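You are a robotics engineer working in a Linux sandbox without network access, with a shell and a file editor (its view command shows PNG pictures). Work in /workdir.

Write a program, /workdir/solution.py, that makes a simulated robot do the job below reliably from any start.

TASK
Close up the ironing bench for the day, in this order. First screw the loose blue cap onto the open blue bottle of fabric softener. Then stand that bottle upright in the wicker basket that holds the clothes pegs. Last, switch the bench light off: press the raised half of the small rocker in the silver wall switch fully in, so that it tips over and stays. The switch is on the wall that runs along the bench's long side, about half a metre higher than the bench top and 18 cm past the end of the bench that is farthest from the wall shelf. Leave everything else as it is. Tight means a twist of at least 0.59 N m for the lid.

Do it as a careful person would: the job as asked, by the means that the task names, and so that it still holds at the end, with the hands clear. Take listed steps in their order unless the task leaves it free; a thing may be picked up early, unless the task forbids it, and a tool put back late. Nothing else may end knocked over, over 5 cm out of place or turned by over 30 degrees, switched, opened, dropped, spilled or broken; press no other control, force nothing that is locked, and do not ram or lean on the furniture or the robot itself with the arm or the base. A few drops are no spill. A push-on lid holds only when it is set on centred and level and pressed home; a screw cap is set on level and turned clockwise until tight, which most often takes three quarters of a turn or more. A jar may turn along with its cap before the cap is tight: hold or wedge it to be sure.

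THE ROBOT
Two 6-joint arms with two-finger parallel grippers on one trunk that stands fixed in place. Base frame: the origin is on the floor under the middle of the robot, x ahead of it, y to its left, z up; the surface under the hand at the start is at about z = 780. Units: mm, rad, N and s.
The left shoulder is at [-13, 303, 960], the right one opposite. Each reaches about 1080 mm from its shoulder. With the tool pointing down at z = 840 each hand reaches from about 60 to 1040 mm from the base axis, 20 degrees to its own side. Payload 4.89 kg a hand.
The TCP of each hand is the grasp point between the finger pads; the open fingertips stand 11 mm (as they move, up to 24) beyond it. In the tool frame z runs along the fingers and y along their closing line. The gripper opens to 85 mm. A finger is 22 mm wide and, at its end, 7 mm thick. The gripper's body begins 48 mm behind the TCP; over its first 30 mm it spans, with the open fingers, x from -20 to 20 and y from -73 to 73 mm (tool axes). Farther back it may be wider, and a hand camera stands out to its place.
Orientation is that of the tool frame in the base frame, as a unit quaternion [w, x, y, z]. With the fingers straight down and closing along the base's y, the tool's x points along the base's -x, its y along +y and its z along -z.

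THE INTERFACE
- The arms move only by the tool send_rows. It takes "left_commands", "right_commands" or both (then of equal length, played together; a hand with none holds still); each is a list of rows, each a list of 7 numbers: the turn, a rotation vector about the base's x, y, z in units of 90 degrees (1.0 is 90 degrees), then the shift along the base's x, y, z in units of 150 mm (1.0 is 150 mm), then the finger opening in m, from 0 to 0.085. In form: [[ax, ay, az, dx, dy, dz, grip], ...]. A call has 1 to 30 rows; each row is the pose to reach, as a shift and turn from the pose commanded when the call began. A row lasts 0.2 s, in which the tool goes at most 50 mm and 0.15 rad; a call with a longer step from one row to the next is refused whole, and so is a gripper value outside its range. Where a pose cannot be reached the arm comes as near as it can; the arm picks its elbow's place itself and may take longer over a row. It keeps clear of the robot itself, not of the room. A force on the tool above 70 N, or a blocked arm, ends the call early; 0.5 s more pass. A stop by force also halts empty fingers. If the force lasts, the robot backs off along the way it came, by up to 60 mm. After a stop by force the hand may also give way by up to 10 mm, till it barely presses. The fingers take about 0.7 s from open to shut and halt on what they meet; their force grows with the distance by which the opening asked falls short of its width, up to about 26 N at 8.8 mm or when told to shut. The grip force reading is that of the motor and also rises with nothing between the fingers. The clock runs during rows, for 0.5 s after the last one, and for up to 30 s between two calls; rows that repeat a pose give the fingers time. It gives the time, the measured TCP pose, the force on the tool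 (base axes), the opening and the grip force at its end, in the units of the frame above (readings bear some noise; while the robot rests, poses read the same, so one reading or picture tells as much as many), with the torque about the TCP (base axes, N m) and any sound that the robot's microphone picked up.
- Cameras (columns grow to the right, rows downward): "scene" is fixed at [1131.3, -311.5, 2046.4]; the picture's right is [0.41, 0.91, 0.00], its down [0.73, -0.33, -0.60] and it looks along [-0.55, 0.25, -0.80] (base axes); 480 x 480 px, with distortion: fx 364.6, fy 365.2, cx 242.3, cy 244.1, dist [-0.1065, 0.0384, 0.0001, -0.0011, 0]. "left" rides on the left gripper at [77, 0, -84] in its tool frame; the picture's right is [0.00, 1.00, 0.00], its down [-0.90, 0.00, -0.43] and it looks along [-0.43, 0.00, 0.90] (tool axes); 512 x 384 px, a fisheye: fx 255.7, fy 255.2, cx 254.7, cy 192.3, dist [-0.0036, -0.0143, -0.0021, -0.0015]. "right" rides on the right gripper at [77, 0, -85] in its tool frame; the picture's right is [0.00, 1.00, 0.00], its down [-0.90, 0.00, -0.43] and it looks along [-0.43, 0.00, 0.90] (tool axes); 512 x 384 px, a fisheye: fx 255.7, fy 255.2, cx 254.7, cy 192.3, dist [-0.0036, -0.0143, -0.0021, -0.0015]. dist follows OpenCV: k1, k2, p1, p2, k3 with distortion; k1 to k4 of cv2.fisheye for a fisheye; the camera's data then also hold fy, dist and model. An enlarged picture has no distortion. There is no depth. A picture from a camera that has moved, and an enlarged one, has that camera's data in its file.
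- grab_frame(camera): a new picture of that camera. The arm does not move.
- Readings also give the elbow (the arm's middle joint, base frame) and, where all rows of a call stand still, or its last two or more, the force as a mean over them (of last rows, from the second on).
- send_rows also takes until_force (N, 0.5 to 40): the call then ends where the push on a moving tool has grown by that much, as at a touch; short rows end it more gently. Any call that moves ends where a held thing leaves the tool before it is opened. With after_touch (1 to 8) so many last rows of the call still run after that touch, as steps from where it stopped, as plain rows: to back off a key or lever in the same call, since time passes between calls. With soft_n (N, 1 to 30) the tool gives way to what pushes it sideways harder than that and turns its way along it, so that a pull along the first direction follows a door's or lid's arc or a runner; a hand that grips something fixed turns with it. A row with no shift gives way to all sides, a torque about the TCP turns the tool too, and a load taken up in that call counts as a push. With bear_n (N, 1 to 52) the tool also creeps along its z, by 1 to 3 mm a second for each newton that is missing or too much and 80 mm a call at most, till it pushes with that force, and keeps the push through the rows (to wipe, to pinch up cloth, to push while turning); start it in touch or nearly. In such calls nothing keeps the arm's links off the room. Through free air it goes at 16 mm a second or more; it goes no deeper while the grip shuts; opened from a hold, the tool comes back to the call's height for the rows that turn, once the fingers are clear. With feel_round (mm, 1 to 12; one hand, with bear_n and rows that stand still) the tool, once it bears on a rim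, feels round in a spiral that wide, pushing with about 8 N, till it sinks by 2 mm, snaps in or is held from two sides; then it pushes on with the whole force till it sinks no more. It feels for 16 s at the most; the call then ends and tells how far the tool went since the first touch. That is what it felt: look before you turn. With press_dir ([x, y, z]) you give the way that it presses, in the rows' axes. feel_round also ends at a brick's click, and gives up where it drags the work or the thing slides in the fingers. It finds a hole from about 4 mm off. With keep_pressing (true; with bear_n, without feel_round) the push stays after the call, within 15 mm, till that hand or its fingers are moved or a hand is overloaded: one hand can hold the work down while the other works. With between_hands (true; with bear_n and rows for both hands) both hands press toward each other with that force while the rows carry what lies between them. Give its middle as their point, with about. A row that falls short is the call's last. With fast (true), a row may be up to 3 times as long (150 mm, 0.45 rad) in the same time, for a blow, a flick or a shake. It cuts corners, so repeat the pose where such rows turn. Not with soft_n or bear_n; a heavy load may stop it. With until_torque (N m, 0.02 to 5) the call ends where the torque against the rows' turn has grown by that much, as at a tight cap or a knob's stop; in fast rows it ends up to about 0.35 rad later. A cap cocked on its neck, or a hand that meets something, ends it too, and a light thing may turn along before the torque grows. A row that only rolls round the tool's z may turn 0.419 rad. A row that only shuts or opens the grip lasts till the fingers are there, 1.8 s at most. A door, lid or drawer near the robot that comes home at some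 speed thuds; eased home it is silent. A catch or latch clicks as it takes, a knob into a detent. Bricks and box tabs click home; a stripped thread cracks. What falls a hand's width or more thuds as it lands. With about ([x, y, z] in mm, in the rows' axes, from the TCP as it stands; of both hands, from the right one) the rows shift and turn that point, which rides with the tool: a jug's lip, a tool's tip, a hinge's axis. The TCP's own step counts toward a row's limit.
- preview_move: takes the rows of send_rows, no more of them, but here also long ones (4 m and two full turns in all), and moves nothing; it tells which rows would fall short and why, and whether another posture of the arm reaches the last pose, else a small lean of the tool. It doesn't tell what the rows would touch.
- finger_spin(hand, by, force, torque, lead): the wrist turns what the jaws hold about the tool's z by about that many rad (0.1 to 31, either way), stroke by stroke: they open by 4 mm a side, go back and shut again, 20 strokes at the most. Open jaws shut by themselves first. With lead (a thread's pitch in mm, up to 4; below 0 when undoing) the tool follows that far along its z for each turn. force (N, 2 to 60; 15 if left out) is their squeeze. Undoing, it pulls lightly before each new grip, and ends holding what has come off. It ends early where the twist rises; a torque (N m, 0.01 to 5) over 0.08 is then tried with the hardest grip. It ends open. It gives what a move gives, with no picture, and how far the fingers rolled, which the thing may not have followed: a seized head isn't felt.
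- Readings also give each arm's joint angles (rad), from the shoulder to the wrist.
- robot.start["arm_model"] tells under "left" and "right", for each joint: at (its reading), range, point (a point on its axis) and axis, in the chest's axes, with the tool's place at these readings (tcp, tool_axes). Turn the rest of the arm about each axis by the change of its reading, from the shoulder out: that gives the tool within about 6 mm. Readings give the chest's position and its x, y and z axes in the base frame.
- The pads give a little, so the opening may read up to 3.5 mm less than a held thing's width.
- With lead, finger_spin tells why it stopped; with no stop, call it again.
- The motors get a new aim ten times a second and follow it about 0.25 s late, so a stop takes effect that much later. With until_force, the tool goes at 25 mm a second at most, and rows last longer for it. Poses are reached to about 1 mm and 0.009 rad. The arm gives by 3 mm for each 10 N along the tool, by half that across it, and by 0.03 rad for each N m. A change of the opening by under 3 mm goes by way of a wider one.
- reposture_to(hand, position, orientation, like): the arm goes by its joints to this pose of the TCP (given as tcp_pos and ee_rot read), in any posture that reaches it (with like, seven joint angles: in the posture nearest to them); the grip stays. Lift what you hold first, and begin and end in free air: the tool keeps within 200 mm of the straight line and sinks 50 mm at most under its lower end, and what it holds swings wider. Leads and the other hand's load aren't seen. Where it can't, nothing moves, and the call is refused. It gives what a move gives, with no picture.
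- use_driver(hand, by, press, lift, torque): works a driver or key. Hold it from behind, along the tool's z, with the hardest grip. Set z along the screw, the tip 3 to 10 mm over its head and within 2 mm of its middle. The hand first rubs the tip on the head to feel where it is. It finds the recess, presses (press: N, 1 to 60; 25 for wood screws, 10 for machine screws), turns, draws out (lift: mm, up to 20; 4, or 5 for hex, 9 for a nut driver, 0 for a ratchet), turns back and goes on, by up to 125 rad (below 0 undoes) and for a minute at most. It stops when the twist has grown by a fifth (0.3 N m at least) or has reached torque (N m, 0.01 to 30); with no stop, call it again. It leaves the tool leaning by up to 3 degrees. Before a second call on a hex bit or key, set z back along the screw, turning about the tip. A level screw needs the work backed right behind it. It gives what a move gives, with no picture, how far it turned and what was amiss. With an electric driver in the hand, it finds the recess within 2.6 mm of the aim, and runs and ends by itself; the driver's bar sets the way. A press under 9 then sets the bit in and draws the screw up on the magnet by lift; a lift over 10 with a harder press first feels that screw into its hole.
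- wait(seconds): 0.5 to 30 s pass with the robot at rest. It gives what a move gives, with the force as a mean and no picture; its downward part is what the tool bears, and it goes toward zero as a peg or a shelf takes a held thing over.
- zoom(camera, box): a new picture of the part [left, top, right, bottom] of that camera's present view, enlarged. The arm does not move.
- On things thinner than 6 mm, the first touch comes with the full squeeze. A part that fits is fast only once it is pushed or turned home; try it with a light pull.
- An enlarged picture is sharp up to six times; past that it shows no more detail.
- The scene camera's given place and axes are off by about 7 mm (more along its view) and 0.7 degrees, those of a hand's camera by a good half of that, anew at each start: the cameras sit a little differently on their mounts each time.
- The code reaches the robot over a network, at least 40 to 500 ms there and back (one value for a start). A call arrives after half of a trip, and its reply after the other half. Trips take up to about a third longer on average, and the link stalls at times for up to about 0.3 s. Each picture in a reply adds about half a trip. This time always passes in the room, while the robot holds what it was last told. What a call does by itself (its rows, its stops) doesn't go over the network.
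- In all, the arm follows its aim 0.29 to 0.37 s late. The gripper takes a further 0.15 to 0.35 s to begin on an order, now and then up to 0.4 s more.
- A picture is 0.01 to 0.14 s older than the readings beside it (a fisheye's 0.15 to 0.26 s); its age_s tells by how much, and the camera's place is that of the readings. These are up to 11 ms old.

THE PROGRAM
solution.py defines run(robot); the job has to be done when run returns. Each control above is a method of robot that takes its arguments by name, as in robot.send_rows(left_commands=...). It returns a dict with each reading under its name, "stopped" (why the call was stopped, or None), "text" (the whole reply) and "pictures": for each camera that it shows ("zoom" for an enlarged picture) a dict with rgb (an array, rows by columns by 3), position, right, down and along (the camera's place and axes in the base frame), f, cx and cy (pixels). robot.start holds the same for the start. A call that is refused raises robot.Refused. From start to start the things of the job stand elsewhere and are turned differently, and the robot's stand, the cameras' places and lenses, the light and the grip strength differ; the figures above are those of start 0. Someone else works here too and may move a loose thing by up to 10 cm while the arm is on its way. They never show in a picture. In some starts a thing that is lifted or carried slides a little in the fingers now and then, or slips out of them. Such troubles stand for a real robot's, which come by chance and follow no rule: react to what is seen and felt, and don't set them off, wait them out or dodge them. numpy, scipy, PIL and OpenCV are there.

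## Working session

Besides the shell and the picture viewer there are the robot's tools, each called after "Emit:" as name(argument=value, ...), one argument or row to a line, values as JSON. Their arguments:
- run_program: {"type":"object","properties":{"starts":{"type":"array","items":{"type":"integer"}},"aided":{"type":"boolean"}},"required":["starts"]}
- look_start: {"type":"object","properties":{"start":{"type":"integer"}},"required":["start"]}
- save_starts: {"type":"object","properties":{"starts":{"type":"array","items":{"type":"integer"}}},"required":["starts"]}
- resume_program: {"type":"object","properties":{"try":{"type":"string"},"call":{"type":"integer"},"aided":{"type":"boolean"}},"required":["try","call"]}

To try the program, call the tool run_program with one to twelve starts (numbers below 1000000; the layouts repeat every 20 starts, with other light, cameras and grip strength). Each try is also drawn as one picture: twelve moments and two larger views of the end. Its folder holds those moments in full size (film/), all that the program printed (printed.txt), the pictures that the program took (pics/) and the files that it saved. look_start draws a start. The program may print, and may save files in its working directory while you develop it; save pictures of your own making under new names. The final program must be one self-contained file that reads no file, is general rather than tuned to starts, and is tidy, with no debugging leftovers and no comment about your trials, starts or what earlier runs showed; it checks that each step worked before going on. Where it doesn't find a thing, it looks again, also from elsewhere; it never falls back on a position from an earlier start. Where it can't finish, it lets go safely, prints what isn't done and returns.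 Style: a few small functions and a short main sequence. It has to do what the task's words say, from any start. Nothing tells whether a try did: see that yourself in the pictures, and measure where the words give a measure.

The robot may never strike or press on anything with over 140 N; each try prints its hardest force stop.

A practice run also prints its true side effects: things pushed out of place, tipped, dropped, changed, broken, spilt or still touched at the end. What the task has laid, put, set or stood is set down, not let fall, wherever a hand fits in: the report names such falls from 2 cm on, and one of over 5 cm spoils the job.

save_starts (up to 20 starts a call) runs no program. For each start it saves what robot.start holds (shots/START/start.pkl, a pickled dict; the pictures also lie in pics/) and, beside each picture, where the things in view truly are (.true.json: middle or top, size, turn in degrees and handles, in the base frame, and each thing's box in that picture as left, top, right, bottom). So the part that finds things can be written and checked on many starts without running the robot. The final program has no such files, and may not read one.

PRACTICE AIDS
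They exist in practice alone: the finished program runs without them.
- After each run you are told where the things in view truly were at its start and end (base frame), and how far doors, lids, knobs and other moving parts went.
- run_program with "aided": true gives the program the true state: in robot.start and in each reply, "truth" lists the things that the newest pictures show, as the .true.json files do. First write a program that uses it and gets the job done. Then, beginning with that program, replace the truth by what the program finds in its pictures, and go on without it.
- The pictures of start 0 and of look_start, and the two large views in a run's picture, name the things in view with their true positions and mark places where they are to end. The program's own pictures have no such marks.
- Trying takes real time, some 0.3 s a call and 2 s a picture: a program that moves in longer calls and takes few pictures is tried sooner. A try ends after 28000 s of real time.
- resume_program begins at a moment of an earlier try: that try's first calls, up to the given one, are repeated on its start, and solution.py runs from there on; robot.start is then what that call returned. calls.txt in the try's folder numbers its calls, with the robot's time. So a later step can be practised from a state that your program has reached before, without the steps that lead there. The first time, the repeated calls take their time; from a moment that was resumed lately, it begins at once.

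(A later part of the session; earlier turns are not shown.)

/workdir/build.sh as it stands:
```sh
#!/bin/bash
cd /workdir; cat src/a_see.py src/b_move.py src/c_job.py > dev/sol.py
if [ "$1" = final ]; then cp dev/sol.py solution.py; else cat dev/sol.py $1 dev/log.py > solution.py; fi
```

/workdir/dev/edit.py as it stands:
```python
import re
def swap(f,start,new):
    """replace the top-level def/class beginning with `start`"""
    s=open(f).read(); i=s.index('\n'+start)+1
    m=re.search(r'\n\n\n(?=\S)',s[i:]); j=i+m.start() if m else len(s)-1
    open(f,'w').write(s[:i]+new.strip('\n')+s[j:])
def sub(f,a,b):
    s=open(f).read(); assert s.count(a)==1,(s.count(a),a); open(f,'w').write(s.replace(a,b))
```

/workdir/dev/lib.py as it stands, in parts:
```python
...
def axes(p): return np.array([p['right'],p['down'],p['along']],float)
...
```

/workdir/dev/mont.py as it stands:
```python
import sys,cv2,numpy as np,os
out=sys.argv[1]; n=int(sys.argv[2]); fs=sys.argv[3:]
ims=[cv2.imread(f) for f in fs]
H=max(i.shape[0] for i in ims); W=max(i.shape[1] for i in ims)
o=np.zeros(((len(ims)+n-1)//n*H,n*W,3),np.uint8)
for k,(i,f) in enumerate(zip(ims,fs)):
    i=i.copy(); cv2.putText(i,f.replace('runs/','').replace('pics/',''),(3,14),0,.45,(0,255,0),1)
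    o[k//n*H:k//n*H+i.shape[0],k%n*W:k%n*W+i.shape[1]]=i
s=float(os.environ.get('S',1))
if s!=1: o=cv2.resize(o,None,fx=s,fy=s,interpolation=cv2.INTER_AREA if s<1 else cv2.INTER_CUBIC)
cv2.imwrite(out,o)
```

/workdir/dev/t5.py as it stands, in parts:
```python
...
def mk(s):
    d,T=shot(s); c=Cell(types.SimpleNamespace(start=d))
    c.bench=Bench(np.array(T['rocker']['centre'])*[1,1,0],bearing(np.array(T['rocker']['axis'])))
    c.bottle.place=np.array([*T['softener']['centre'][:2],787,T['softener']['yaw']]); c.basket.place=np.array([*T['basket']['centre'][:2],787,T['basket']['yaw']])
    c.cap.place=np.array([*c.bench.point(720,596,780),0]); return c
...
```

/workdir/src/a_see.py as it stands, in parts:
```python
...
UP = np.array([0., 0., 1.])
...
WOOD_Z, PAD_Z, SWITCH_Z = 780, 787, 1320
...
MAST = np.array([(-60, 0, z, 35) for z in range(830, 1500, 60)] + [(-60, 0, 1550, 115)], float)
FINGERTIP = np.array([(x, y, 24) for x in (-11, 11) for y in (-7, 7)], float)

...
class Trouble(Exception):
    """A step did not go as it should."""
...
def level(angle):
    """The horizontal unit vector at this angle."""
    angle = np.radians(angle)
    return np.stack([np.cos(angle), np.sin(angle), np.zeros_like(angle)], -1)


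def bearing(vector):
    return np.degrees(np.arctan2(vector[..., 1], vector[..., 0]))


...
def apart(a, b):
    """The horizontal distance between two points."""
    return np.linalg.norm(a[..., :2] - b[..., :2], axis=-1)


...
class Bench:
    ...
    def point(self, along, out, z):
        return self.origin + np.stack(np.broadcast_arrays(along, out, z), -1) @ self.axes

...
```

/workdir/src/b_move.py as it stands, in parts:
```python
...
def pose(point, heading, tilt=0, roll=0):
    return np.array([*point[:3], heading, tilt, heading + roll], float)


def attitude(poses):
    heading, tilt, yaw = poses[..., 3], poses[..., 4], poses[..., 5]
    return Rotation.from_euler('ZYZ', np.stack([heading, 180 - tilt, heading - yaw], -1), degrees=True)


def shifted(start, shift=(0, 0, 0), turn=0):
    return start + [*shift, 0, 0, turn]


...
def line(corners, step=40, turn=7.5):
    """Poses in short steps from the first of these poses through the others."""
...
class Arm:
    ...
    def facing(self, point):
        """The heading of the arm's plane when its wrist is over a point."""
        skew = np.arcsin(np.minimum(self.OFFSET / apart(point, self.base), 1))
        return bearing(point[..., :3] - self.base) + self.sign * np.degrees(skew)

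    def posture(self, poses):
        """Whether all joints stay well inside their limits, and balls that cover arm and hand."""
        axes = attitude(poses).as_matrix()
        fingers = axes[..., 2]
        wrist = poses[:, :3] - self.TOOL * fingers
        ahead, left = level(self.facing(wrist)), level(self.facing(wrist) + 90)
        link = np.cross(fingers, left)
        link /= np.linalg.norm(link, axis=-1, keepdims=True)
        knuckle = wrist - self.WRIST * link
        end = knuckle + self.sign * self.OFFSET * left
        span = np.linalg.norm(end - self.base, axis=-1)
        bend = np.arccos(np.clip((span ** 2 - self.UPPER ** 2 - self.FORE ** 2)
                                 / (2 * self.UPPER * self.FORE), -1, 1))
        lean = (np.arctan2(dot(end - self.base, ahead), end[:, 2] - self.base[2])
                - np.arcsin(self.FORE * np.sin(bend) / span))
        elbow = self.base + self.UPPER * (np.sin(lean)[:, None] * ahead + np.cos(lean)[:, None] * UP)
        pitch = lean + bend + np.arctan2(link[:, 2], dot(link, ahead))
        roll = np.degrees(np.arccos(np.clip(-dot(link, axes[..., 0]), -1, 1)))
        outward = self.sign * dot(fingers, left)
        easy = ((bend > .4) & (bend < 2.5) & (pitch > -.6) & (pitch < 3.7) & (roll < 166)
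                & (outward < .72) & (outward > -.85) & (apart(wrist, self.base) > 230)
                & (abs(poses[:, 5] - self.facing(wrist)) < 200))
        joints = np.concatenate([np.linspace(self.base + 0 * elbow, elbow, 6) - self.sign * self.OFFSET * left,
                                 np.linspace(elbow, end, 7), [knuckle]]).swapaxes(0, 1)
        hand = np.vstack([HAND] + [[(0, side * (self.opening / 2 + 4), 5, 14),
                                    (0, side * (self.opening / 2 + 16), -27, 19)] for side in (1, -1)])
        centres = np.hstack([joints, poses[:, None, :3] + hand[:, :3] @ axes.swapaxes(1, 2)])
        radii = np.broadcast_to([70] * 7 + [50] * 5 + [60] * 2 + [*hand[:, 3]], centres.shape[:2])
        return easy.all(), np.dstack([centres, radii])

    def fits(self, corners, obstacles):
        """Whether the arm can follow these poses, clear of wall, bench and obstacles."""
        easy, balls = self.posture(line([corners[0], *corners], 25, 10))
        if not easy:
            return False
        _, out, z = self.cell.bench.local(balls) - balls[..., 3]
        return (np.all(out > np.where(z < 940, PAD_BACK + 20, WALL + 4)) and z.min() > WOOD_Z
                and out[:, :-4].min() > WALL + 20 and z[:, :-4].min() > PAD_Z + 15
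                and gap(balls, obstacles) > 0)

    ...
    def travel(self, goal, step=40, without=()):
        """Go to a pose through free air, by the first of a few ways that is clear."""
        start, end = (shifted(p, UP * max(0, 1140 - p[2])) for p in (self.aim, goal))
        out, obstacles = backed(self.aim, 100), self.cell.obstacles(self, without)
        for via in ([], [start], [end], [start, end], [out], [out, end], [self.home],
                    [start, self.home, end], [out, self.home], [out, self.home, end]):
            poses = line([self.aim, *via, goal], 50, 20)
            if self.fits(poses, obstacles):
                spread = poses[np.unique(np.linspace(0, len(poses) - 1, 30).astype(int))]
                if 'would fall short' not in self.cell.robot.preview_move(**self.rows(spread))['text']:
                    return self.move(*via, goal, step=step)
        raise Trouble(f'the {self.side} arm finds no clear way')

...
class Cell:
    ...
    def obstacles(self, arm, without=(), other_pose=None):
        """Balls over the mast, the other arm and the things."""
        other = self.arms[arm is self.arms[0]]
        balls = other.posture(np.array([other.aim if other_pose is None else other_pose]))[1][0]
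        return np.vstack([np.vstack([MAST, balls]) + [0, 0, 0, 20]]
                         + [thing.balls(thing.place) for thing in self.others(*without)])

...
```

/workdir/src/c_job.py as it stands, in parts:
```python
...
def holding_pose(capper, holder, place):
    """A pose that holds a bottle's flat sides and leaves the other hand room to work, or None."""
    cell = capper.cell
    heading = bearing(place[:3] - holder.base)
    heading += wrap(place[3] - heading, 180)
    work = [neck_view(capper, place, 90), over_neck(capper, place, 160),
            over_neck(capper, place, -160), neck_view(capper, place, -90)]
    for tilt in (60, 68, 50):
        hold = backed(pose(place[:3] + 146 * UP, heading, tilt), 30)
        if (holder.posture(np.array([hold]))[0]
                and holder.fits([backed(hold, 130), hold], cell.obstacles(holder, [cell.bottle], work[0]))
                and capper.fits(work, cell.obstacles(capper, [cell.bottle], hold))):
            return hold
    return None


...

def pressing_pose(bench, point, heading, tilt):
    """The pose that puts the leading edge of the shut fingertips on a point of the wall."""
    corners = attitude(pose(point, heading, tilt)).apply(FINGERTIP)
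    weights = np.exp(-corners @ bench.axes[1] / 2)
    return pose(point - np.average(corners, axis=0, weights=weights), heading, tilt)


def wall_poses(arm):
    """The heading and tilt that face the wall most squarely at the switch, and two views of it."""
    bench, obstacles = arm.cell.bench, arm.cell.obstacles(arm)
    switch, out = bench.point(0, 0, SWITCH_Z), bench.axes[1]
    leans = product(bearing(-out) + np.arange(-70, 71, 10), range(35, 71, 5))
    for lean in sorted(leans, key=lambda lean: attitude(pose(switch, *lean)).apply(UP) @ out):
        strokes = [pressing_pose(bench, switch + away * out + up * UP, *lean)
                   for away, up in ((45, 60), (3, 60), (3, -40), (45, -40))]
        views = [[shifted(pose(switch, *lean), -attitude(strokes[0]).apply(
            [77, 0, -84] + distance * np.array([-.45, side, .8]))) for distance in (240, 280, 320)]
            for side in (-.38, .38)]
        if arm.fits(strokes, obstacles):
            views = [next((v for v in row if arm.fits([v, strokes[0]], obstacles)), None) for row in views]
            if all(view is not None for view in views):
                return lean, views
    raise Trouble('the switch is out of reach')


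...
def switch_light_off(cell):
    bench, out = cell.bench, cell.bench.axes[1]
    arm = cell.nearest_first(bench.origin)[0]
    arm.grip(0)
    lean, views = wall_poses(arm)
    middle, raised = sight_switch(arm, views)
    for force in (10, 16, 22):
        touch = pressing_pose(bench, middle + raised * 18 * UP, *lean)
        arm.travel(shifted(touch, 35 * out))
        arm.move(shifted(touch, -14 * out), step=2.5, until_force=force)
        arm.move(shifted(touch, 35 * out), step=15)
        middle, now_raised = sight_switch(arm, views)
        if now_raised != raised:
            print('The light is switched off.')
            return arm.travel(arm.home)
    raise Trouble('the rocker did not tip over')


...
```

View /workdir/start0/pics/000_scene.png

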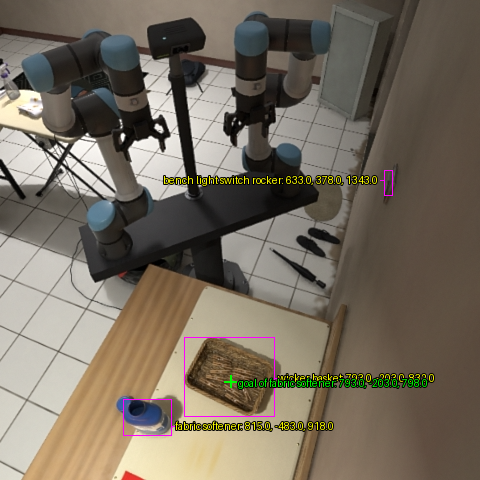

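```bash
cd /workdir && ./build.sh && cat > dev/t6.py <<'E'
from t5 import *
for s in (7,10):
    c=mk(s); a=c.arms[0]; a.opening=0; b=c.bench; ob=c.obstacles(a)
    sw,out=b.point(0,0,1343),b.axes[1]
    print(s,sw,out,a.base)
    for tilt in range(0,121,10):
        row=''
        for h in range(60,241,10):
            st=[pressing_pose(b,sw+aw*out+up*UP,h,tilt) for aw,up in((40,18),(0,18))]
            e=a.posture(np.array(st))[0]
            row+=' #' if a.fits(st,ob) else ' o' if e else ' .'
        print('%3d'%tilt,row)
E
cd dev && python t6.py
```

```text
7 [ 130.  715. 1343.] [ 0. -1.  0.] [ 60. 420. 960.]
  0  o o o o o o o o o o o o o o o o o o o
 10  . . . . . . . o o o o o o o o o o o o
 20  . . . . . . . . o o o o o o o o o o o
 30  . . . . . . . . o o o o o o o o o o o
 40  . . . . . . . . o o o o o o o o o o o
 50  . . . . . . . . . . . . o o o o o o o
 60  . . . . . . . . . . . . . o o o o o .
 70  . . . . . . . . . . . . . . o o . . .
 80  . . . . . . . . . . . . . . . . . . .
 90  . . . . . . . . . . . . . . . . . . .
100  . . . . . . . . . . . . . . . . . . .
110  . . . . . . . . . . . . . . o o . . .
120  . . . . . . . . . . . . . o o o o o .
10 [ 180.  665. 1343.] [ 0. -1.  0.] [ 60. 420. 960.]
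  0  . . . . . . . . . o o o o . . . . . .
 10  . . . . . . . . . o o o o o o o o o o
 20  . . . . . . . . o o o o o o o o o o o
 30  . . . . . . . . o o o o o o o o o o o
 40  . . . . . . . o o o o o o o o o o o o
 50  . . . . . . . . . . o o o o o o o o .
 60  . . . . . . . . . . . . o o o o . . .
 70  . . . . . . . . . . . . . o . . . . .
 80  . . . . . . . . . . . . . . . . . . .
 90  . . . . . . . . . . . . . . . . . . .
100  . . . . . . . . . . . . . . . . . . .
110  . . . . . . . . . . . . . o . . . . .
120  . . . . . . . . . . . . o o o o . . .
```

```bash
cd /workdir && cat > /tmp/e.py <<'E'
import sys; sys.path.insert(0,'dev')
from edit import *
sub('src/b_move.py','apart(wrist, self.base) > 230','apart(wrist, self.base) > 185')
swap('src/c_job.py','def pressing_pose','''
def pressing_pose(bench, point, lean):
    """The pose that puts the leading edge of the shut fingertips on a point of the wall."""
    corners = attitude(pose(point, *lean)).apply(FINGERTIP)
    weights = np.exp(-corners @ bench.axes[1] / 2)
    return pose(point - np.average(corners, axis=0, weights=weights), *lean)
''')
E
python /tmp/e.py; ./build.sh; cat > dev/t6.py <<'E'
from t5 import *
for s in (7,10):
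  for roll in (0,-20,-40,-60):
    c=mk(s); a=c.arms[0]; a.opening=0; b=c.bench; ob=c.obstacles(a)
    sw,out=b.point(0,0,1343),b.axes[1]
    print(s,roll,sw,out,a.base,a.home)
    for tilt in range(20,71,10):
        row=''
        for h in range(90,181,10):
            st=[pressing_pose(b,sw+aw*out+up*UP,(h,tilt,roll)) for aw,up in((35,18),(0,18))]
            e=a.posture(np.array(st))[0]
            row+=' #' if a.fits(st,ob) else ' o' if e else ' .'
        print('%3d'%tilt,row)
E
cd dev && python t6.py; cd ..; python dev/mont.py v/b.png 3 shots/7/pics/000_{scene,left,right}.png shots/10/pics/000_{scene,left,right}.png
```

```text
7 0 [ 130.  715. 1343.] [ 0. -1.  0.] [ 60. 420. 960.] [ 296.  370. 1426.    0.    0.    0.]
 20  . . o o o o o o o o
 30  . . . o o o o o o o
 40  . . . . o o o o o o
 50  . . . # o . . . . o
 60  . . . . . . . . . .
 70  . . . . . . . . . .
7 -20 [ 130.  715. 1343.] [ 0. -1.  0.] [ 60. 420. 960.] [ 296.  370. 1426.    0.    0.    0.]
 20  . . o o o o o o o o
 30  . . . # o o o o o o
 40  . . . . # o o o o o
 50  . . . . # . . . . o
 60  . . . . . . . . . .
 70  . . . . . . . . . .
7 -40 [ 130.  715. 1343.] [ 0. -1.  0.] [ 60. 420. 960.] [ 296.  370. 1426.    0.    0.    0.]
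 20  . . o o o o o o o o
 30  . . . # # o o o o o
 40  . . . . # # o o o o
 50  . . . . # . . . . o
 60  . . . . . . . . . .
 70  . . . . . . . . . .
7 -60 [ 130.  715. 1343.] [ 0. -1.  0.] [ 60. 420. 960.] [ 296.  370. 1426.    0.    0.    0.]
 20  . . o o o o o o o o
 30  . . . o o o o o o o
 40  . . . . # # o o o o
 50  . . . . # . . . . o
 60  . . . . . . . . . .
 70  . . . . . . . . . .
10 0 [ 180.  665. 1343.] [ 0. -1.  0.] [ 60. 420. 960.] [ 290.  375. 1426.    0.    0.    0.]
 20  . . o o o o o o o o
 30  . . . o o o o o o o
 40  . . . # o o o o o o
 50  . . o . . . . o o o
 60  . . . . . . . . . o
 70  . . . . . . . . . .
10 -20 [ 180.  665. 1343.] [ 0. -1.  0.] [ 60. 420. 960.] [ 290.  375. 1426.    0.    0.    0.]
 20  . . o o o o o o o o
 30  . . . # o o o o o o
 40  . . . # # o o o o o
 50  . . o . . . . o o o
 60  . . . . . . . . . o
 70  . . . . . . . . . o
10 -40 [ 180.  665. 1343.] [ 0. -1.  0.] [ 60. 420. 960.] [ 290.  375. 1426.    0.    0.    0.]
 20  . . o o o o o o o o
 30  . . . # # o o o o o
 40  . . . # # # o o o o
 50  . . o . . . . . o o
 60  . . . . . . . . . o
 70  . . . . . . . . . o
10 -60 [ 180.  665. 1343.] [ 0. -1.  0.] [ 60. 420. 960.] [ 290.  375. 1426.    0.    0.    0.]
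 20  . . o o o o o o o o
 30  . . . o o o o o o o
 40  . . . # # # o o o o
 50  . . o . . . . . o o
 60  . . . . . . . . . o
 70  . . . . . . . . . o
```

View /workdir/v/b.png

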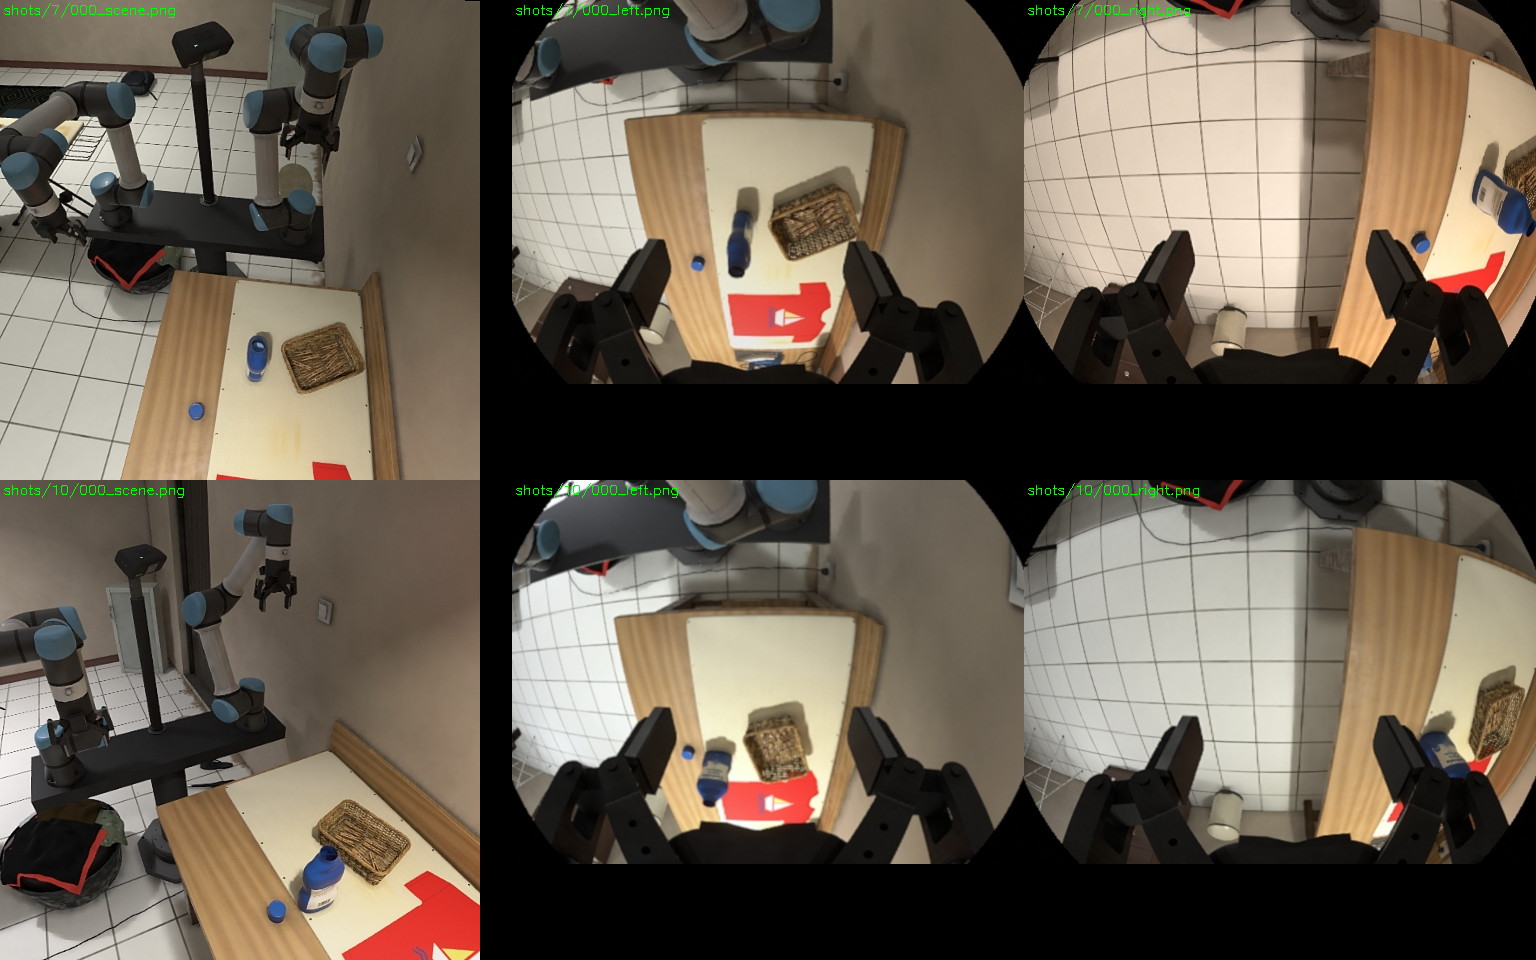

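```bash
cd /workdir && cat > /tmp/e.py <<'E'
import sys; sys.path.insert(0,'dev')
from edit import *
f='src/c_job.py'
swap(f,'def pressing_pose','''
def wall_leans(bench):
    """Headings, tilts and rolls of the hand toward the wall, the squarest first."""
    leans = product(bearing(-bench.axes[1]) + np.arange(-70, 71, 5), range(10, 71, 5), (0, -30, 30))
    return sorted(leans, key=lambda lean: level(lean[0]) @ bench.axes[1] * np.sin(np.radians(lean[1])))


def pressing_pose(arm, point):
    """The squarest pose that puts the leading edge of the shut fingertips on a point of the wall."""
    out, obstacles = arm.cell.bench.axes[1], arm.cell.obstacles(arm)
    for lean in wall_leans(arm.cell.bench):
        corners = attitude(pose(point, *lean)).apply(FINGERTIP)
        touch = pose(point - np.average(corners, axis=0, weights=np.exp(-corners @ out / 2)), *lean)
        if arm.fits([shifted(touch, 40 * out), touch], obstacles):
            return touch
    raise Trouble('the switch is out of reach')
''')
swap(f,'def wall_poses','''
def switch_views(arm):
    """Two poses from which the hand camera sees the switch past the fingers, well apart."""
    bench, obstacles = arm.cell.bench, arm.cell.obstacles(arm)
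    options, views, sights = [], [], []
    for lean, side in product(wall_leans(bench)[::3], (-.38, .38)):
        centred, sight = pose(bench.point(0, 0, SWITCH_Z), *lean), np.array([-.45, side, .8])
        options.append((attitude(centred).apply(sight),
                        shifted(centred, -attitude(centred).apply(CAMERA + 250 * sight))))
    for sight, view in sorted(options, key=lambda option: option[0] @ bench.axes[1]):
        if all(sight @ other < .84 for other in sights) and arm.fits([*views, view], obstacles):
            views.append(view)
            sights.append(sight)
        if len(views) == 2:
            return views
    raise Trouble('the switch cannot be looked at')
''')
sub(f,"lean, views = wall_poses(arm)","views = switch_views(arm)")
sub(f,"pressing_pose(bench, middle + raised * 18 * UP, *lean)","pressing_pose(arm, middle + raised * 17 * UP)")
sub('src/a_see.py',"FINGERTIP =","CAMERA = np.array([77, 0, -84])\nFINGERTIP =")
E
python /tmp/e.py; ./build.sh; cat > dev/t6.py <<'E'
from t5 import *
for s in (0,6,7,10):
    c=mk(s); a=c.arms[0]; a.opening=0; b=c.bench; t=time.time()
    v=switch_views(a); p=pressing_pose(a,b.point(0,0,1360)); p0=shifted(p,35*b.axes[1]); ob=c.obstacles(a)
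    print(s,v,p,time.time()-t,[a.fits(w,ob) for w in ([a.home,v[0]],v,[v[1],p0],[p0,v[0]],[v[1],a.home])])
E
cd dev && python t6.py
```

```text
0 [array([ 566.,  242., 1347.,   25.,   60.,   25.]), array([ 518.,  293., 1377.,   -5.,   45.,   -5.])] [ 614.  360. 1358.   35.   70.   35.] 0.05280113220214844 [np.True_, np.True_, np.True_, np.True_, np.True_]
6 [array([ 601.,  206., 1347.,   25.,   60.,   25.]), array([ 553.,  257., 1377.,   -5.,   45.,   -5.])] [ 648.  325. 1358.   30.   70.   30.] 0.0558629035949707 [np.True_, np.True_, np.True_, np.True_, np.True_]
7 [array([ 139.,  572., 1377.,  135.,   45.,  135.]), array([ 140.,  606., 1428.,  155.,   10.,  155.])] [ 137.  689. 1365.  120.   55.  120.] 0.16906428337097168 [np.True_, np.True_, np.True_, False, False]
10 [array([ 164.,  523., 1377.,  125.,   45.,  125.]), array([ 247.,  529., 1347.,  155.,   60.,  155.])] [ 188.  640. 1368.  110.   45.  140.] 0.14759302139282227 [np.True_, np.True_, False, np.True_, np.True_]
```

```bash
cd /workdir && cat > /tmp/e.py <<'E'
import sys; sys.path.insert(0,'dev')
from edit import *
f='src/b_move.py'
sub(f,'''        easy = ((bend > .4) & (bend < 2.5) & (pitch > -.6) & (pitch < 3.7) & (roll < 166)
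                & (outward < .72) & (outward > -.85) & (apart(wrist, self.base) > 185)
                & (abs(poses[:, 5] - self.facing(wrist)) < 200))
''','''        slack = np.min([(806 - span) / 12, (span - 250) / 12, (2.15 - abs(pitch - 1.55)) / .1, (170 - roll) / 3,
                        (.76 - outward) / .04, (outward + .9) / .04, (apart(wrist, self.base) - 165) / 20,
                        200 - abs(poses[:, 5] - self.facing(wrist))])
''')
sub(f,'"""Whether all joints stay well inside their limits, and balls that cover arm and hand."""','"""The least slack in the joints (0 at a limit, 1 safely inside), and balls that cover the arm."""')
sub(f,'return easy.all(), np','return slack, np')
sub(f,'def fits(self, corners, obstacles):','def fits(self, corners, obstacles, spare=1):')
sub(f,'''        easy, balls = self.posture(line([corners[0], *corners], 25, 10))
        if not easy:''','''        slack, balls = self.posture(line([corners[0], *corners], 25, 10))
        if not slack > spare:''')
sub(f,'if self.fits(poses, obstacles):','if self.fits(poses, obstacles, 0):')
f='src/c_job.py'
sub(f,'holder.posture(np.array([hold]))[0]\n','holder.posture(np.array([hold]))[0] > 1\n')
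sub(f,'arm.fits([shifted(touch, 40 * out), touch], obstacles)','arm.fits([shifted(touch, 40 * out), touch], obstacles, 1.5)')
sub(f,'arm.fits([*views, view], obstacles)','arm.fits([view], obstacles, 2)')
sub(f,'range(10, 71, 5)','range(25, 71, 5)')
E
python /tmp/e.py; ./build.sh; cd dev; sed -i 's/a.fits(w,ob)/a.fits(w,ob,0)/' t6.py; python t6.py; sed -i '/wall_poses/d;/^  P=/d;/^  print(match/d' t5.py; python t5.py
```

```text
0 [array([ 566.,  242., 1347.,   25.,   60.,   25.]), array([ 518.,  293., 1377.,   -5.,   45.,   -5.])] [ 612.  363. 1358.   35.   70.    5.] 0.04482626914978027 [np.True_, np.True_, np.True_, np.True_, np.True_]
6 [array([ 601.,  206., 1347.,   25.,   60.,   25.]), array([ 553.,  257., 1377.,   -5.,   45.,   -5.])] [ 648.  325. 1358.   30.   70.   30.] 0.04439043998718262 [np.True_, np.True_, np.True_, np.True_, np.True_]
7 [array([ 147.,  577., 1386.,  140.,   40.,  140.]), array([ -16.,  673., 1347.,   55.,   60.,   55.])] [ 139.  690. 1367.  125.   50.  125.] 0.1820840835571289 [np.True_, False, False, np.True_, False]
10 [array([ 173.,  526., 1386.,  130.,   40.,  130.]), array([ 247.,  529., 1347.,  155.,   60.,  155.])] [ 185.  640. 1369.  115.   45.  115.] 0.1589977741241455 [np.True_, np.True_, False, np.True_, np.True_]
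0 right stage 356 turn 33 at [404. 606.] grasp [-75.   0.] hold [-84.  60.] 1.0s basket [-7.  0.]
1 right hold [-74.  60.] 0.0s basket [-7. 15.]
2 right stage 126 turn -5 at [584. 458.] grasp [-45.   0.] hold [-74.  60.] 0.1s basket [-6. 15.]
3 right stage 65 turn -36 at [614. 398.] grasp [51.  0.] hold [-46.  60.] 0.1s basket [-4. 60.]
4 right stage 19 turn 54 at [584. 428.] grasp [-6.  0.] hold [-72.  60.] 0.0s basket [-4. 30.]
5 right stage 176 turn -52 at [584. 458.] grasp [-105.    0.] hold [-26.  60.] 0.1s basket [-6. 15.]
6 right hold [-84.  60.] 0.0s basket [-0. 30.]
7 left hold [ 3. 60.] 0.0s basket [1. 0.]
8 right stage 29 turn 6 at [554. 458.] grasp [-10.   0.] hold [-62.  60.] 0.1s basket [-7. 60.]
9 right stage 12 turn -32 at [524. 458.] grasp [-5.  0.] hold [-26.  60.] 0.0s basket [ 9. 30.]
10 left stage 156 turn -19 at [584. 458.] grasp [-6. 15.] hold [66. 60.] 0.1s basket [-6. 15.]
11 right stage 84 turn -6 at [554. 428.] grasp [-70.   0.] hold [-48.  60.] 0.1s basket [10. 45.]
12 left stage 162 turn 64 at [584. 458.] grasp [-6. 15.] hold [18. 60.] 0.1s basket [54.  0.]
13 right hold [-37.  60.] 0.0s basket [ 2. 45.]
14 right hold [ 5. 50.] 0.0s basket [-5. 15.]
15 right stage 170 turn 51 at [584. 458.] grasp [-105.    0.] hold [-74.  60.] 0.1s basket [-6. 30.]
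16 right stage 5 turn 65 at [494. 398.] grasp [2. 0.] hold [-70.  60.] 0.0s basket [ 3. 30.]
17 right hold [-43.  60.] 0.0s basket [13. 15.]
18 right stage 61 turn -63 at [614. 398.] grasp [21.  0.] hold [-46.  60.] 0.1s basket [-4. 30.]
19 left stage 248 turn 76 at [524. 606.] grasp [-6. 15.] hold [37. 60.] 0.2s basket [41.  0.]
```

```bash
cd /workdir && cat > /tmp/e.py <<'E'
import sys; sys.path.insert(0,'dev')
from edit import *
f='src/c_job.py'
sub(f,'''        if arm.fits([shifted(touch, 40 * out), touch], obstacles, 1.5):
''','''        ready = shifted(touch, 35 * out)
        if arm.fits([ready, touch], obstacles, 1.5) and arm.fits([arm.home, ready], obstacles, 0):
''')
sub(f,'''        if all(sight @ other < .84 for other in sights) and arm.fits([view], obstacles, 2):
''','''        if (all(sight @ other < .86 for other in sights) and arm.fits([view], obstacles, 2)
                and arm.fits([arm.home, view, *views], obstacles, 0)):
''')
E
python /tmp/e.py; ./build.sh; cd dev; python t6.py
```

```text
0 [array([ 566.,  242., 1347.,   25.,   60.,   25.]), array([ 481.,  375., 1347.,   40.,   60.,   40.])] [ 614.  360. 1358.   35.   70.   35.] 0.04557061195373535 [np.True_, np.True_, np.True_, np.True_, np.True_]
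6 [array([ 601.,  206., 1347.,   25.,   60.,   25.]), array([ 542.,  258., 1347.,   -5.,   60.,   -5.])] [ 648.  325. 1358.   30.   70.   30.] 0.044631242752075195 [np.True_, np.True_, np.True_, np.True_, np.True_]Traceback (most recent call last):
  File "/workdir/dev/t6.py", line 4, in <module>
    v=switch_views(a); p=pressing_pose(a,b.point(0,0,1360)); p0=shifted(p,35*b.axes[1]); ob=c.obstacles(a)
  File "/workdir/dev/sol.py", line 826, in switch_views
    raise Trouble('the switch cannot be looked at')
sol.Trouble: the switch cannot be looked at
```

Emit:
run_program(
  starts=[13,7,2,10],
  aided=true,
)

```text
start 13: the program crashed; ended at 6 s after 19 calls; force stops 0; side effects: none; picture: runs/010_start13/film.png
truly, at the start (base frame, mm): fabric softener middle [680.0, -260.0, 918.0], turned 143.0 degrees; wicker basket middle [999.0, -274.0, 832.0], turned -135.0 degrees; bench light switch rocker middle [633.0, 378.0, 1343.0], turned to 7.0 degrees (shut -7.0, open 7.0)
truly, at the end (base frame, mm): fabric softener middle [680.0, -260.0, 918.0], turned 143.0 degrees; wicker basket middle [999.0, -274.0, 832.0], turned -135.0 degrees; bench light switch rocker middle [633.0, 378.0, 1343.0], turned to 7.0 degrees (shut -7.0, open 7.0); lid middle [721.0, -552.0, 798.0], turned 45.0 degrees; clothes peg middle [919.0, -274.0, 800.0], turned -129.0 degrees; clothes peg middle [941.0, -279.0, 800.0], turned -122.0 degrees; clothes peg middle [960.0, -294.0, 800.0], turned -111.0 degrees; clothes peg middle [976.0, -315.0, 800.0], turned -122.0 degrees; clothes peg middle [985.0, -343.0, 800.0], turned -137.0 degrees
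truly, parts that move: bench light switch rocker turns from -7 (shut) to 7 (open) degrees: 7 at the start, 7 to 7 on the way, 7 at the end
right hand would fall short: row 11, 12 (row 11: joint 6 at its end (1 is at the shoulder); short by 6.0 mm and 1.763 rad; another posture of the arm reaches the last pose)
14 hold_bottle>sight_neck>travel PREVIEW right hand would fall short: row 13 (row 13: joint 6 at its end (1 is at the shoulder); short by 7.0 mm and 1.763 rad; another posture of the arm reaches the last pose)
15 hold_bottle>sight_neck>travel PREVIEW right hand would fall short: row 13, 14 (row 13: joint 6 at its end (1 is at the shoulder); short by 7.0 mm and 1.763 rad; another posture of the arm reaches the last pose)
16 hold_bottle>sight_neck>travel PREVIEW right hand would fall short: row 21 (row 21: joint 6 at its end (1 is at the shoulder); short by 14.0 mm and 1.763 rad; another posture of the arm reaches the last pose)
17 hold_bottle>sight_neck>travel PREVIEW right hand would fall short: row 21, 22 (row 21: joint 6 at its end (1 is at the shoulder); short by 14.0 mm and 1.763 rad; another posture of the arm reaches the last pose)
18 hold_bottle>sight_neck>travel PREVIEW right hand would fall short: row 22 (row 22: joint 6 at its end (1 is at the shoulder); short by 14.0 mm and 1.763 rad; another posture of the arm reaches the last pose)
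19 hold_bottle>sight_neck>travel PREVIEW right hand would fall short: row 22, 23 (row 22: joint 6 at its end (1 is at the shoulder); short by 14.0 mm and 1.763 rad; another posture of the arm reaches the last pose)
Traceback (most recent call last):
  File "solution.py", line 905, in run
    def run(robot): _run(_Proxy(robot))
                    ~~~~^^^^^^^^^^^^^^^
  File "solution.py", line 871, in run
    step(cell)
    ~~~~^^^^^^
  File "solution.py", line 747, in screw_cap_on
    hold_bottle(capper, holder)
    ~~~~~~~~~~~^^^^^^^^^^^^^^^^
  File "solution.py", line 672, in hold_bottle
    first, second = sight_neck(capper, -90), sight_neck(capper, 90)
                                             ~~~~~~~~~~^^^^^^^^^^^^
  File "solution.py", line 656, in sight_neck
    capper.travel(neck_view(capper, bottle.place, roll))
    ~~~~~~~~~~~~~^^^^^^^^^^^^^^^^^^^^^^^^^^^^^^^^^^^^^^^
  File "solution.py", line 435, in travel
    raise Trouble(f'the {self.side} arm finds no clear way')
<run_path>.Trouble: the right arm finds no clear way

start 7: the program crashed; ended at 9 s after 19 calls; force stops 0; side effects: none; picture: runs/010_start7/film.png
truly, at the start (base frame, mm): fabric softener middle [674.0, 299.0, 918.0], turned -177.0 degrees; wicker basket middle [638.0, 524.0, 832.0], turned 115.0 degrees; bench light switch rocker middle [130.0, 715.0, 1343.0], turned to 7.0 degrees (shut -7.0, open 7.0)
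truly, at the end (base frame, mm): fabric softener middle [674.0, 299.0, 918.0], turned -177.0 degrees; wicker basket middle [638.0, 524.0, 832.0], turned 115.0 degrees; bench light switch rocker middle [130.0, 715.0, 1343.0], turned to 7.0 degrees (shut -7.0, open 7.0); lid middle [850.0, 120.0, 798.0], turned 90.0 degrees; clothes peg middle [655.0, 461.0, 800.0], turned 74.0 degrees; clothes peg middle [611.0, 462.0, 800.0], turned 108.0 degrees; clothes peg middle [623.0, 490.0, 800.0], turned 107.0 degrees; clothes peg middle [680.0, 504.0, 800.0], turned 123.0 degrees; clothes peg middle [697.0, 514.0, 800.0], turned 126.0 degrees
truly, parts that move: bench light switch rocker turns from -7 (shut) to 7 (open) degrees: 7 at the start, 7 to 7 on the way, 7 at the end
vel PREVIEW left hand would fall short: row 11, 12 (row 11: joint 6 at its end (1 is at the shoulder); short by 7.0 mm and 1.763 rad; another posture of the arm reaches the last pose)
14 hold_bottle>sight_neck>travel PREVIEW left hand would fall short: row 13 (row 13: joint 6 at its end (1 is at the shoulder); short by 7.0 mm and 1.763 rad; another posture of the arm reaches the last pose)
15 hold_bottle>sight_neck>travel PREVIEW left hand would fall short: row 13, 14 (row 13: joint 6 at its end (1 is at the shoulder); short by 7.0 mm and 1.763 rad; another posture of the arm reaches the last pose)
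16 hold_bottle>sight_neck>travel PREVIEW left hand would fall short: row 21 (row 21: joint 6 at its end (1 is at the shoulder); short by 14.0 mm and 1.78 rad; another posture of the arm reaches the last pose)
17 hold_bottle>sight_neck>travel PREVIEW left hand would fall short: row 22, 23 (row 22: joint 6 at its end (1 is at the shoulder); short by 14.0 mm and 1.78 rad; another posture of the arm reaches the last pose)
18 hold_bottle>sight_neck>travel PREVIEW left hand would fall short: row 23 (row 23: joint 6 at its end (1 is at the shoulder); short by 14.0 mm and 1.78 rad; another posture of the arm reaches the last pose)
19 hold_bottle>sight_neck>travel PREVIEW left hand would fall short: row 23, 24 (row 23: joint 6 at its end (1 is at the shoulder); short by 13.0 mm and 1.78 rad; another posture of the arm reaches the last pose)
Traceback (most recent call last):
  File "solution.py", line 905, in run
    def run(robot): _run(_Proxy(robot))
                    ~~~~^^^^^^^^^^^^^^^
  File "solution.py", line 871, in run
    step(cell)
    ~~~~^^^^^^
  File "solution.py", line 747, in screw_cap_on
    hold_bottle(capper, holder)
    ~~~~~~~~~~~^^^^^^^^^^^^^^^^
  File "solution.py", line 672, in hold_bottle
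    first, second = sight_neck(capper, -90), sight_neck(capper, 90)
                                             ~~~~~~~~~~^^^^^^^^^^^^
  File "solution.py", line 656, in sight_neck
    capper.travel(neck_view(capper, bottle.place, roll))
    ~~~~~~~~~~~~~^^^^^^^^^^^^^^^^^^^^^^^^^^^^^^^^^^^^^^^
  File "solution.py", line 435, in travel
    raise Trouble(f'the {self.side} arm finds no clear way')
<run_path>.Trouble: the left arm finds no clear way

start 2: the program crashed; ended at 29 s after 31 calls; force stops 0; side effects: none; picture: runs/010_start2/film.png
truly, at the start (base frame, mm): fabric softener middle [784.0, -469.0, 918.0], turned 111.0 degrees; wicker basket middle [861.0, -228.0, 832.0], turned -35.0 degrees; bench light switch rocker middle [633.0, 378.0, 1343.0], turned to 7.0 degrees (shut -7.0, open 7.0)
truly, at the end (base frame, mm): fabric softener middle [718.0, -359.0, 918.0], turned 116.0 degrees; wicker basket middle [861.0, -228.0, 832.0], turned -35.0 degrees; bench light switch rocker middle [633.0, 378.0, 1343.0], turned to 7.0 degrees (shut -7.0, open 7.0); lid middle [721.0, -552.0, 798.0], turned 45.0 degrees; clothes peg middle [875.0, -307.0, 800.0], turned -29.0 degrees; clothes peg middle [805.0, -248.0, 800.0], turned -24.0 degrees; clothes peg middle [876.0, -284.0, 800.0], turned -23.0 degrees; clothes peg middle [815.0, -231.0, 800.0], turned -28.0 degrees; clothes peg middle [887.0, -263.0, 800.0], turned -11.0 degrees; clothes peg middle [815.0, -182.0, 800.0], turned -76.0 degrees; clothes peg middle [905.0, -244.0, 800.0], turned -22.0 degrees; clothes peg middle [857.0, -191.0, 800.0], turned -43.0 degrees; clothes peg middle [932.0, -230.0, 800.0], turned -37.0 degrees; clothes peg middle [855.0, -160.0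, 800.0], turned -43.0 degrees
truly, parts that move: bench light switch rocker turns from -7 (shut) to 7 (open) degrees: 7 at the start, 7 to 7 on the way, 7 at the end
IEW right hand would fall short: row 11, 12 (row 11: joint 6 at its end (1 is at the shoulder); short by 7.0 mm and 1.763 rad; another posture of the arm reaches the last pose)
26 hold_bottle>sight_neck>travel PREVIEW right hand would fall short: row 13 (row 13: joint 6 at its end (1 is at the shoulder); short by 7.0 mm and 1.763 rad; another posture of the arm reaches the last pose)
27 hold_bottle>sight_neck>travel PREVIEW right hand would fall short: row 13, 14 (row 13: joint 6 at its end (1 is at the shoulder); short by 7.0 mm and 1.763 rad; another posture of the arm reaches the last pose)
28 hold_bottle>sight_neck>travel PREVIEW right hand would fall short: row 22 (row 22: joint 6 at its end (1 is at the shoulder); short by 13.0 mm and 1.78 rad; another posture of the arm reaches the last pose)
29 hold_bottle>sight_neck>travel PREVIEW right hand would fall short: row 23, 24 (row 23: joint 6 at its end (1 is at the shoulder); short by 13.0 mm and 1.78 rad; another posture of the arm reaches the last pose)
30 hold_bottle>sight_neck>travel PREVIEW right hand would fall short: row 24 (row 24: joint 6 at its end (1 is at the shoulder); short by 13.0 mm and 1.78 rad; another posture of the arm reaches the last pose)
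31 hold_bottle>sight_neck>travel PREVIEW right hand would fall short: row 24, 25 (row 24: joint 6 at its end (1 is at the shoulder); short by 13.0 mm and 1.78 rad; another posture of the arm reaches the last pose)
Traceback (most recent call last):
  File "solution.py", line 905, in run
    def run(robot): _run(_Proxy(robot))
                    ~~~~^^^^^^^^^^^^^^^
  File "solution.py", line 871, in run
    step(cell)
    ~~~~^^^^^^
  File "solution.py", line 747, in screw_cap_on
    hold_bottle(capper, holder)
    ~~~~~~~~~~~^^^^^^^^^^^^^^^^
  File "solution.py", line 672, in hold_bottle
    first, second = sight_neck(capper, -90), sight_neck(capper, 90)
                                             ~~~~~~~~~~^^^^^^^^^^^^
  File "solution.py", line 656, in sight_neck
    capper.travel(neck_view(capper, bottle.place, roll))
    ~~~~~~~~~~~~~^^^^^^^^^^^^^^^^^^^^^^^^^^^^^^^^^^^^^^^
  File "solution.py", line 435, in travel
    raise Trouble(f'the {self.side} arm finds no clear way')
<run_path>.Trouble: the right arm finds no clear way

start 10: the program crashed; ended at 28 s after 27 calls; force stops 0; side effects: none; picture: runs/010_start10/film.png
truly, at the start (base frame, mm): fabric softener middle [919.0, 189.0, 918.0], turned -95.0 degrees; wicker basket middle [839.0, 415.0, 832.0], turned -165.0 degrees; bench light switch rocker middle [180.0, 665.0, 1343.0], turned to 7.0 degrees (shut -7.0, open 7.0)
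truly, at the end (base frame, mm): fabric softener middle [762.0, 210.0, 918.0], turned -149.0 degrees; wicker basket middle [839.0, 415.0, 832.0], turned -165.0 degrees; bench light switch rocker middle [180.0, 665.0, 1343.0], turned to 7.0 degrees (shut -7.0, open 7.0); lid middle [900.0, 70.0, 798.0], turned 90.0 degrees; clothes peg middle [799.0, 391.0, 800.0], turned -152.0 degrees; clothes peg middle [795.0, 417.0, 800.0], turned -141.0 degrees; clothes peg middle [870.0, 395.0, 800.0], turned -173.0 degrees; clothes peg middle [786.0, 439.0, 800.0], turned -152.0 degrees
truly, parts that move: bench light switch rocker turns from -7 (shut) to 7 (open) degrees: 7 at the start, 7 to 7 on the way, 7 at the end
_neck>close_up>zoom zoom {'camera': 'left', 'box': [175, 3, 335, 156]}
       match_shape 0.91 [759.8 214.  787.   32. ] 0.1s
       match_mouth 0.6101772 [759. 215. 787.  32.] 0.0s
22 hold_bottle>sight_neck>travel PREVIEW left hand would fall short: row 10 (row 10: joint 6 at its end (1 is at the shoulder); short by 6.0 mm and 1.745 rad; another posture of the arm reaches the last pose)
23 hold_bottle>sight_neck>travel PREVIEW left hand would fall short: row 11 (row 11: joint 6 at its end (1 is at the shoulder); short by 6.0 mm and 1.745 rad; another posture of the arm reaches the last pose)
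24 hold_bottle>sight_neck>travel PREVIEW left hand would fall short: row 10, 11 (row 10: joint 6 at its end (1 is at the shoulder); short by 6.0 mm and 1.745 rad; another posture of the arm reaches the last pose)
25 hold_bottle>sight_neck>travel PREVIEW left hand would fall short: row 11, 12 (row 11: joint 6 at its end (1 is at the shoulder); short by 6.0 mm and 1.745 rad; another posture of the arm reaches the last pose)
26 hold_bottle>sight_neck>travel PREVIEW left hand would fall short: row 25 (row 25: joint 6 at its end (1 is at the shoulder); short by 13.0 mm and 1.745 rad; another posture of the arm reaches the last pose)
27 hold_bottle>sight_neck>travel PREVIEW left hand would fall short: row 25, 26 (row 25: joint 6 at its end (1 is at the shoulder); short by 13.0 mm and 1.745 rad; another posture of the arm reaches the last pose)
Traceback (most recent call last):
  File "solution.py", line 905, in run
    def run(robot): _run(_Proxy(robot))
                    ~~~~^^^^^^^^^^^^^^^
  File "solution.py", line 871, in run
    step(cell)
    ~~~~^^^^^^
  File "solution.py", line 747, in screw_cap_on
    hold_bottle(capper, holder)
    ~~~~~~~~~~~^^^^^^^^^^^^^^^^
  File "solution.py", line 672, in hold_bottle
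    first, second = sight_neck(capper, -90), sight_neck(capper, 90)
                                             ~~~~~~~~~~^^^^^^^^^^^^
  File "solution.py", line 656, in sight_neck
    capper.travel(neck_view(capper, bottle.place, roll))
    ~~~~~~~~~~~~~^^^^^^^^^^^^^^^^^^^^^^^^^^^^^^^^^^^^^^^
  File "solution.py", line 435, in travel
    raise Trouble(f'the {self.side} arm finds no clear way')
<run_path>.Trouble: the left arm finds no clear way
```

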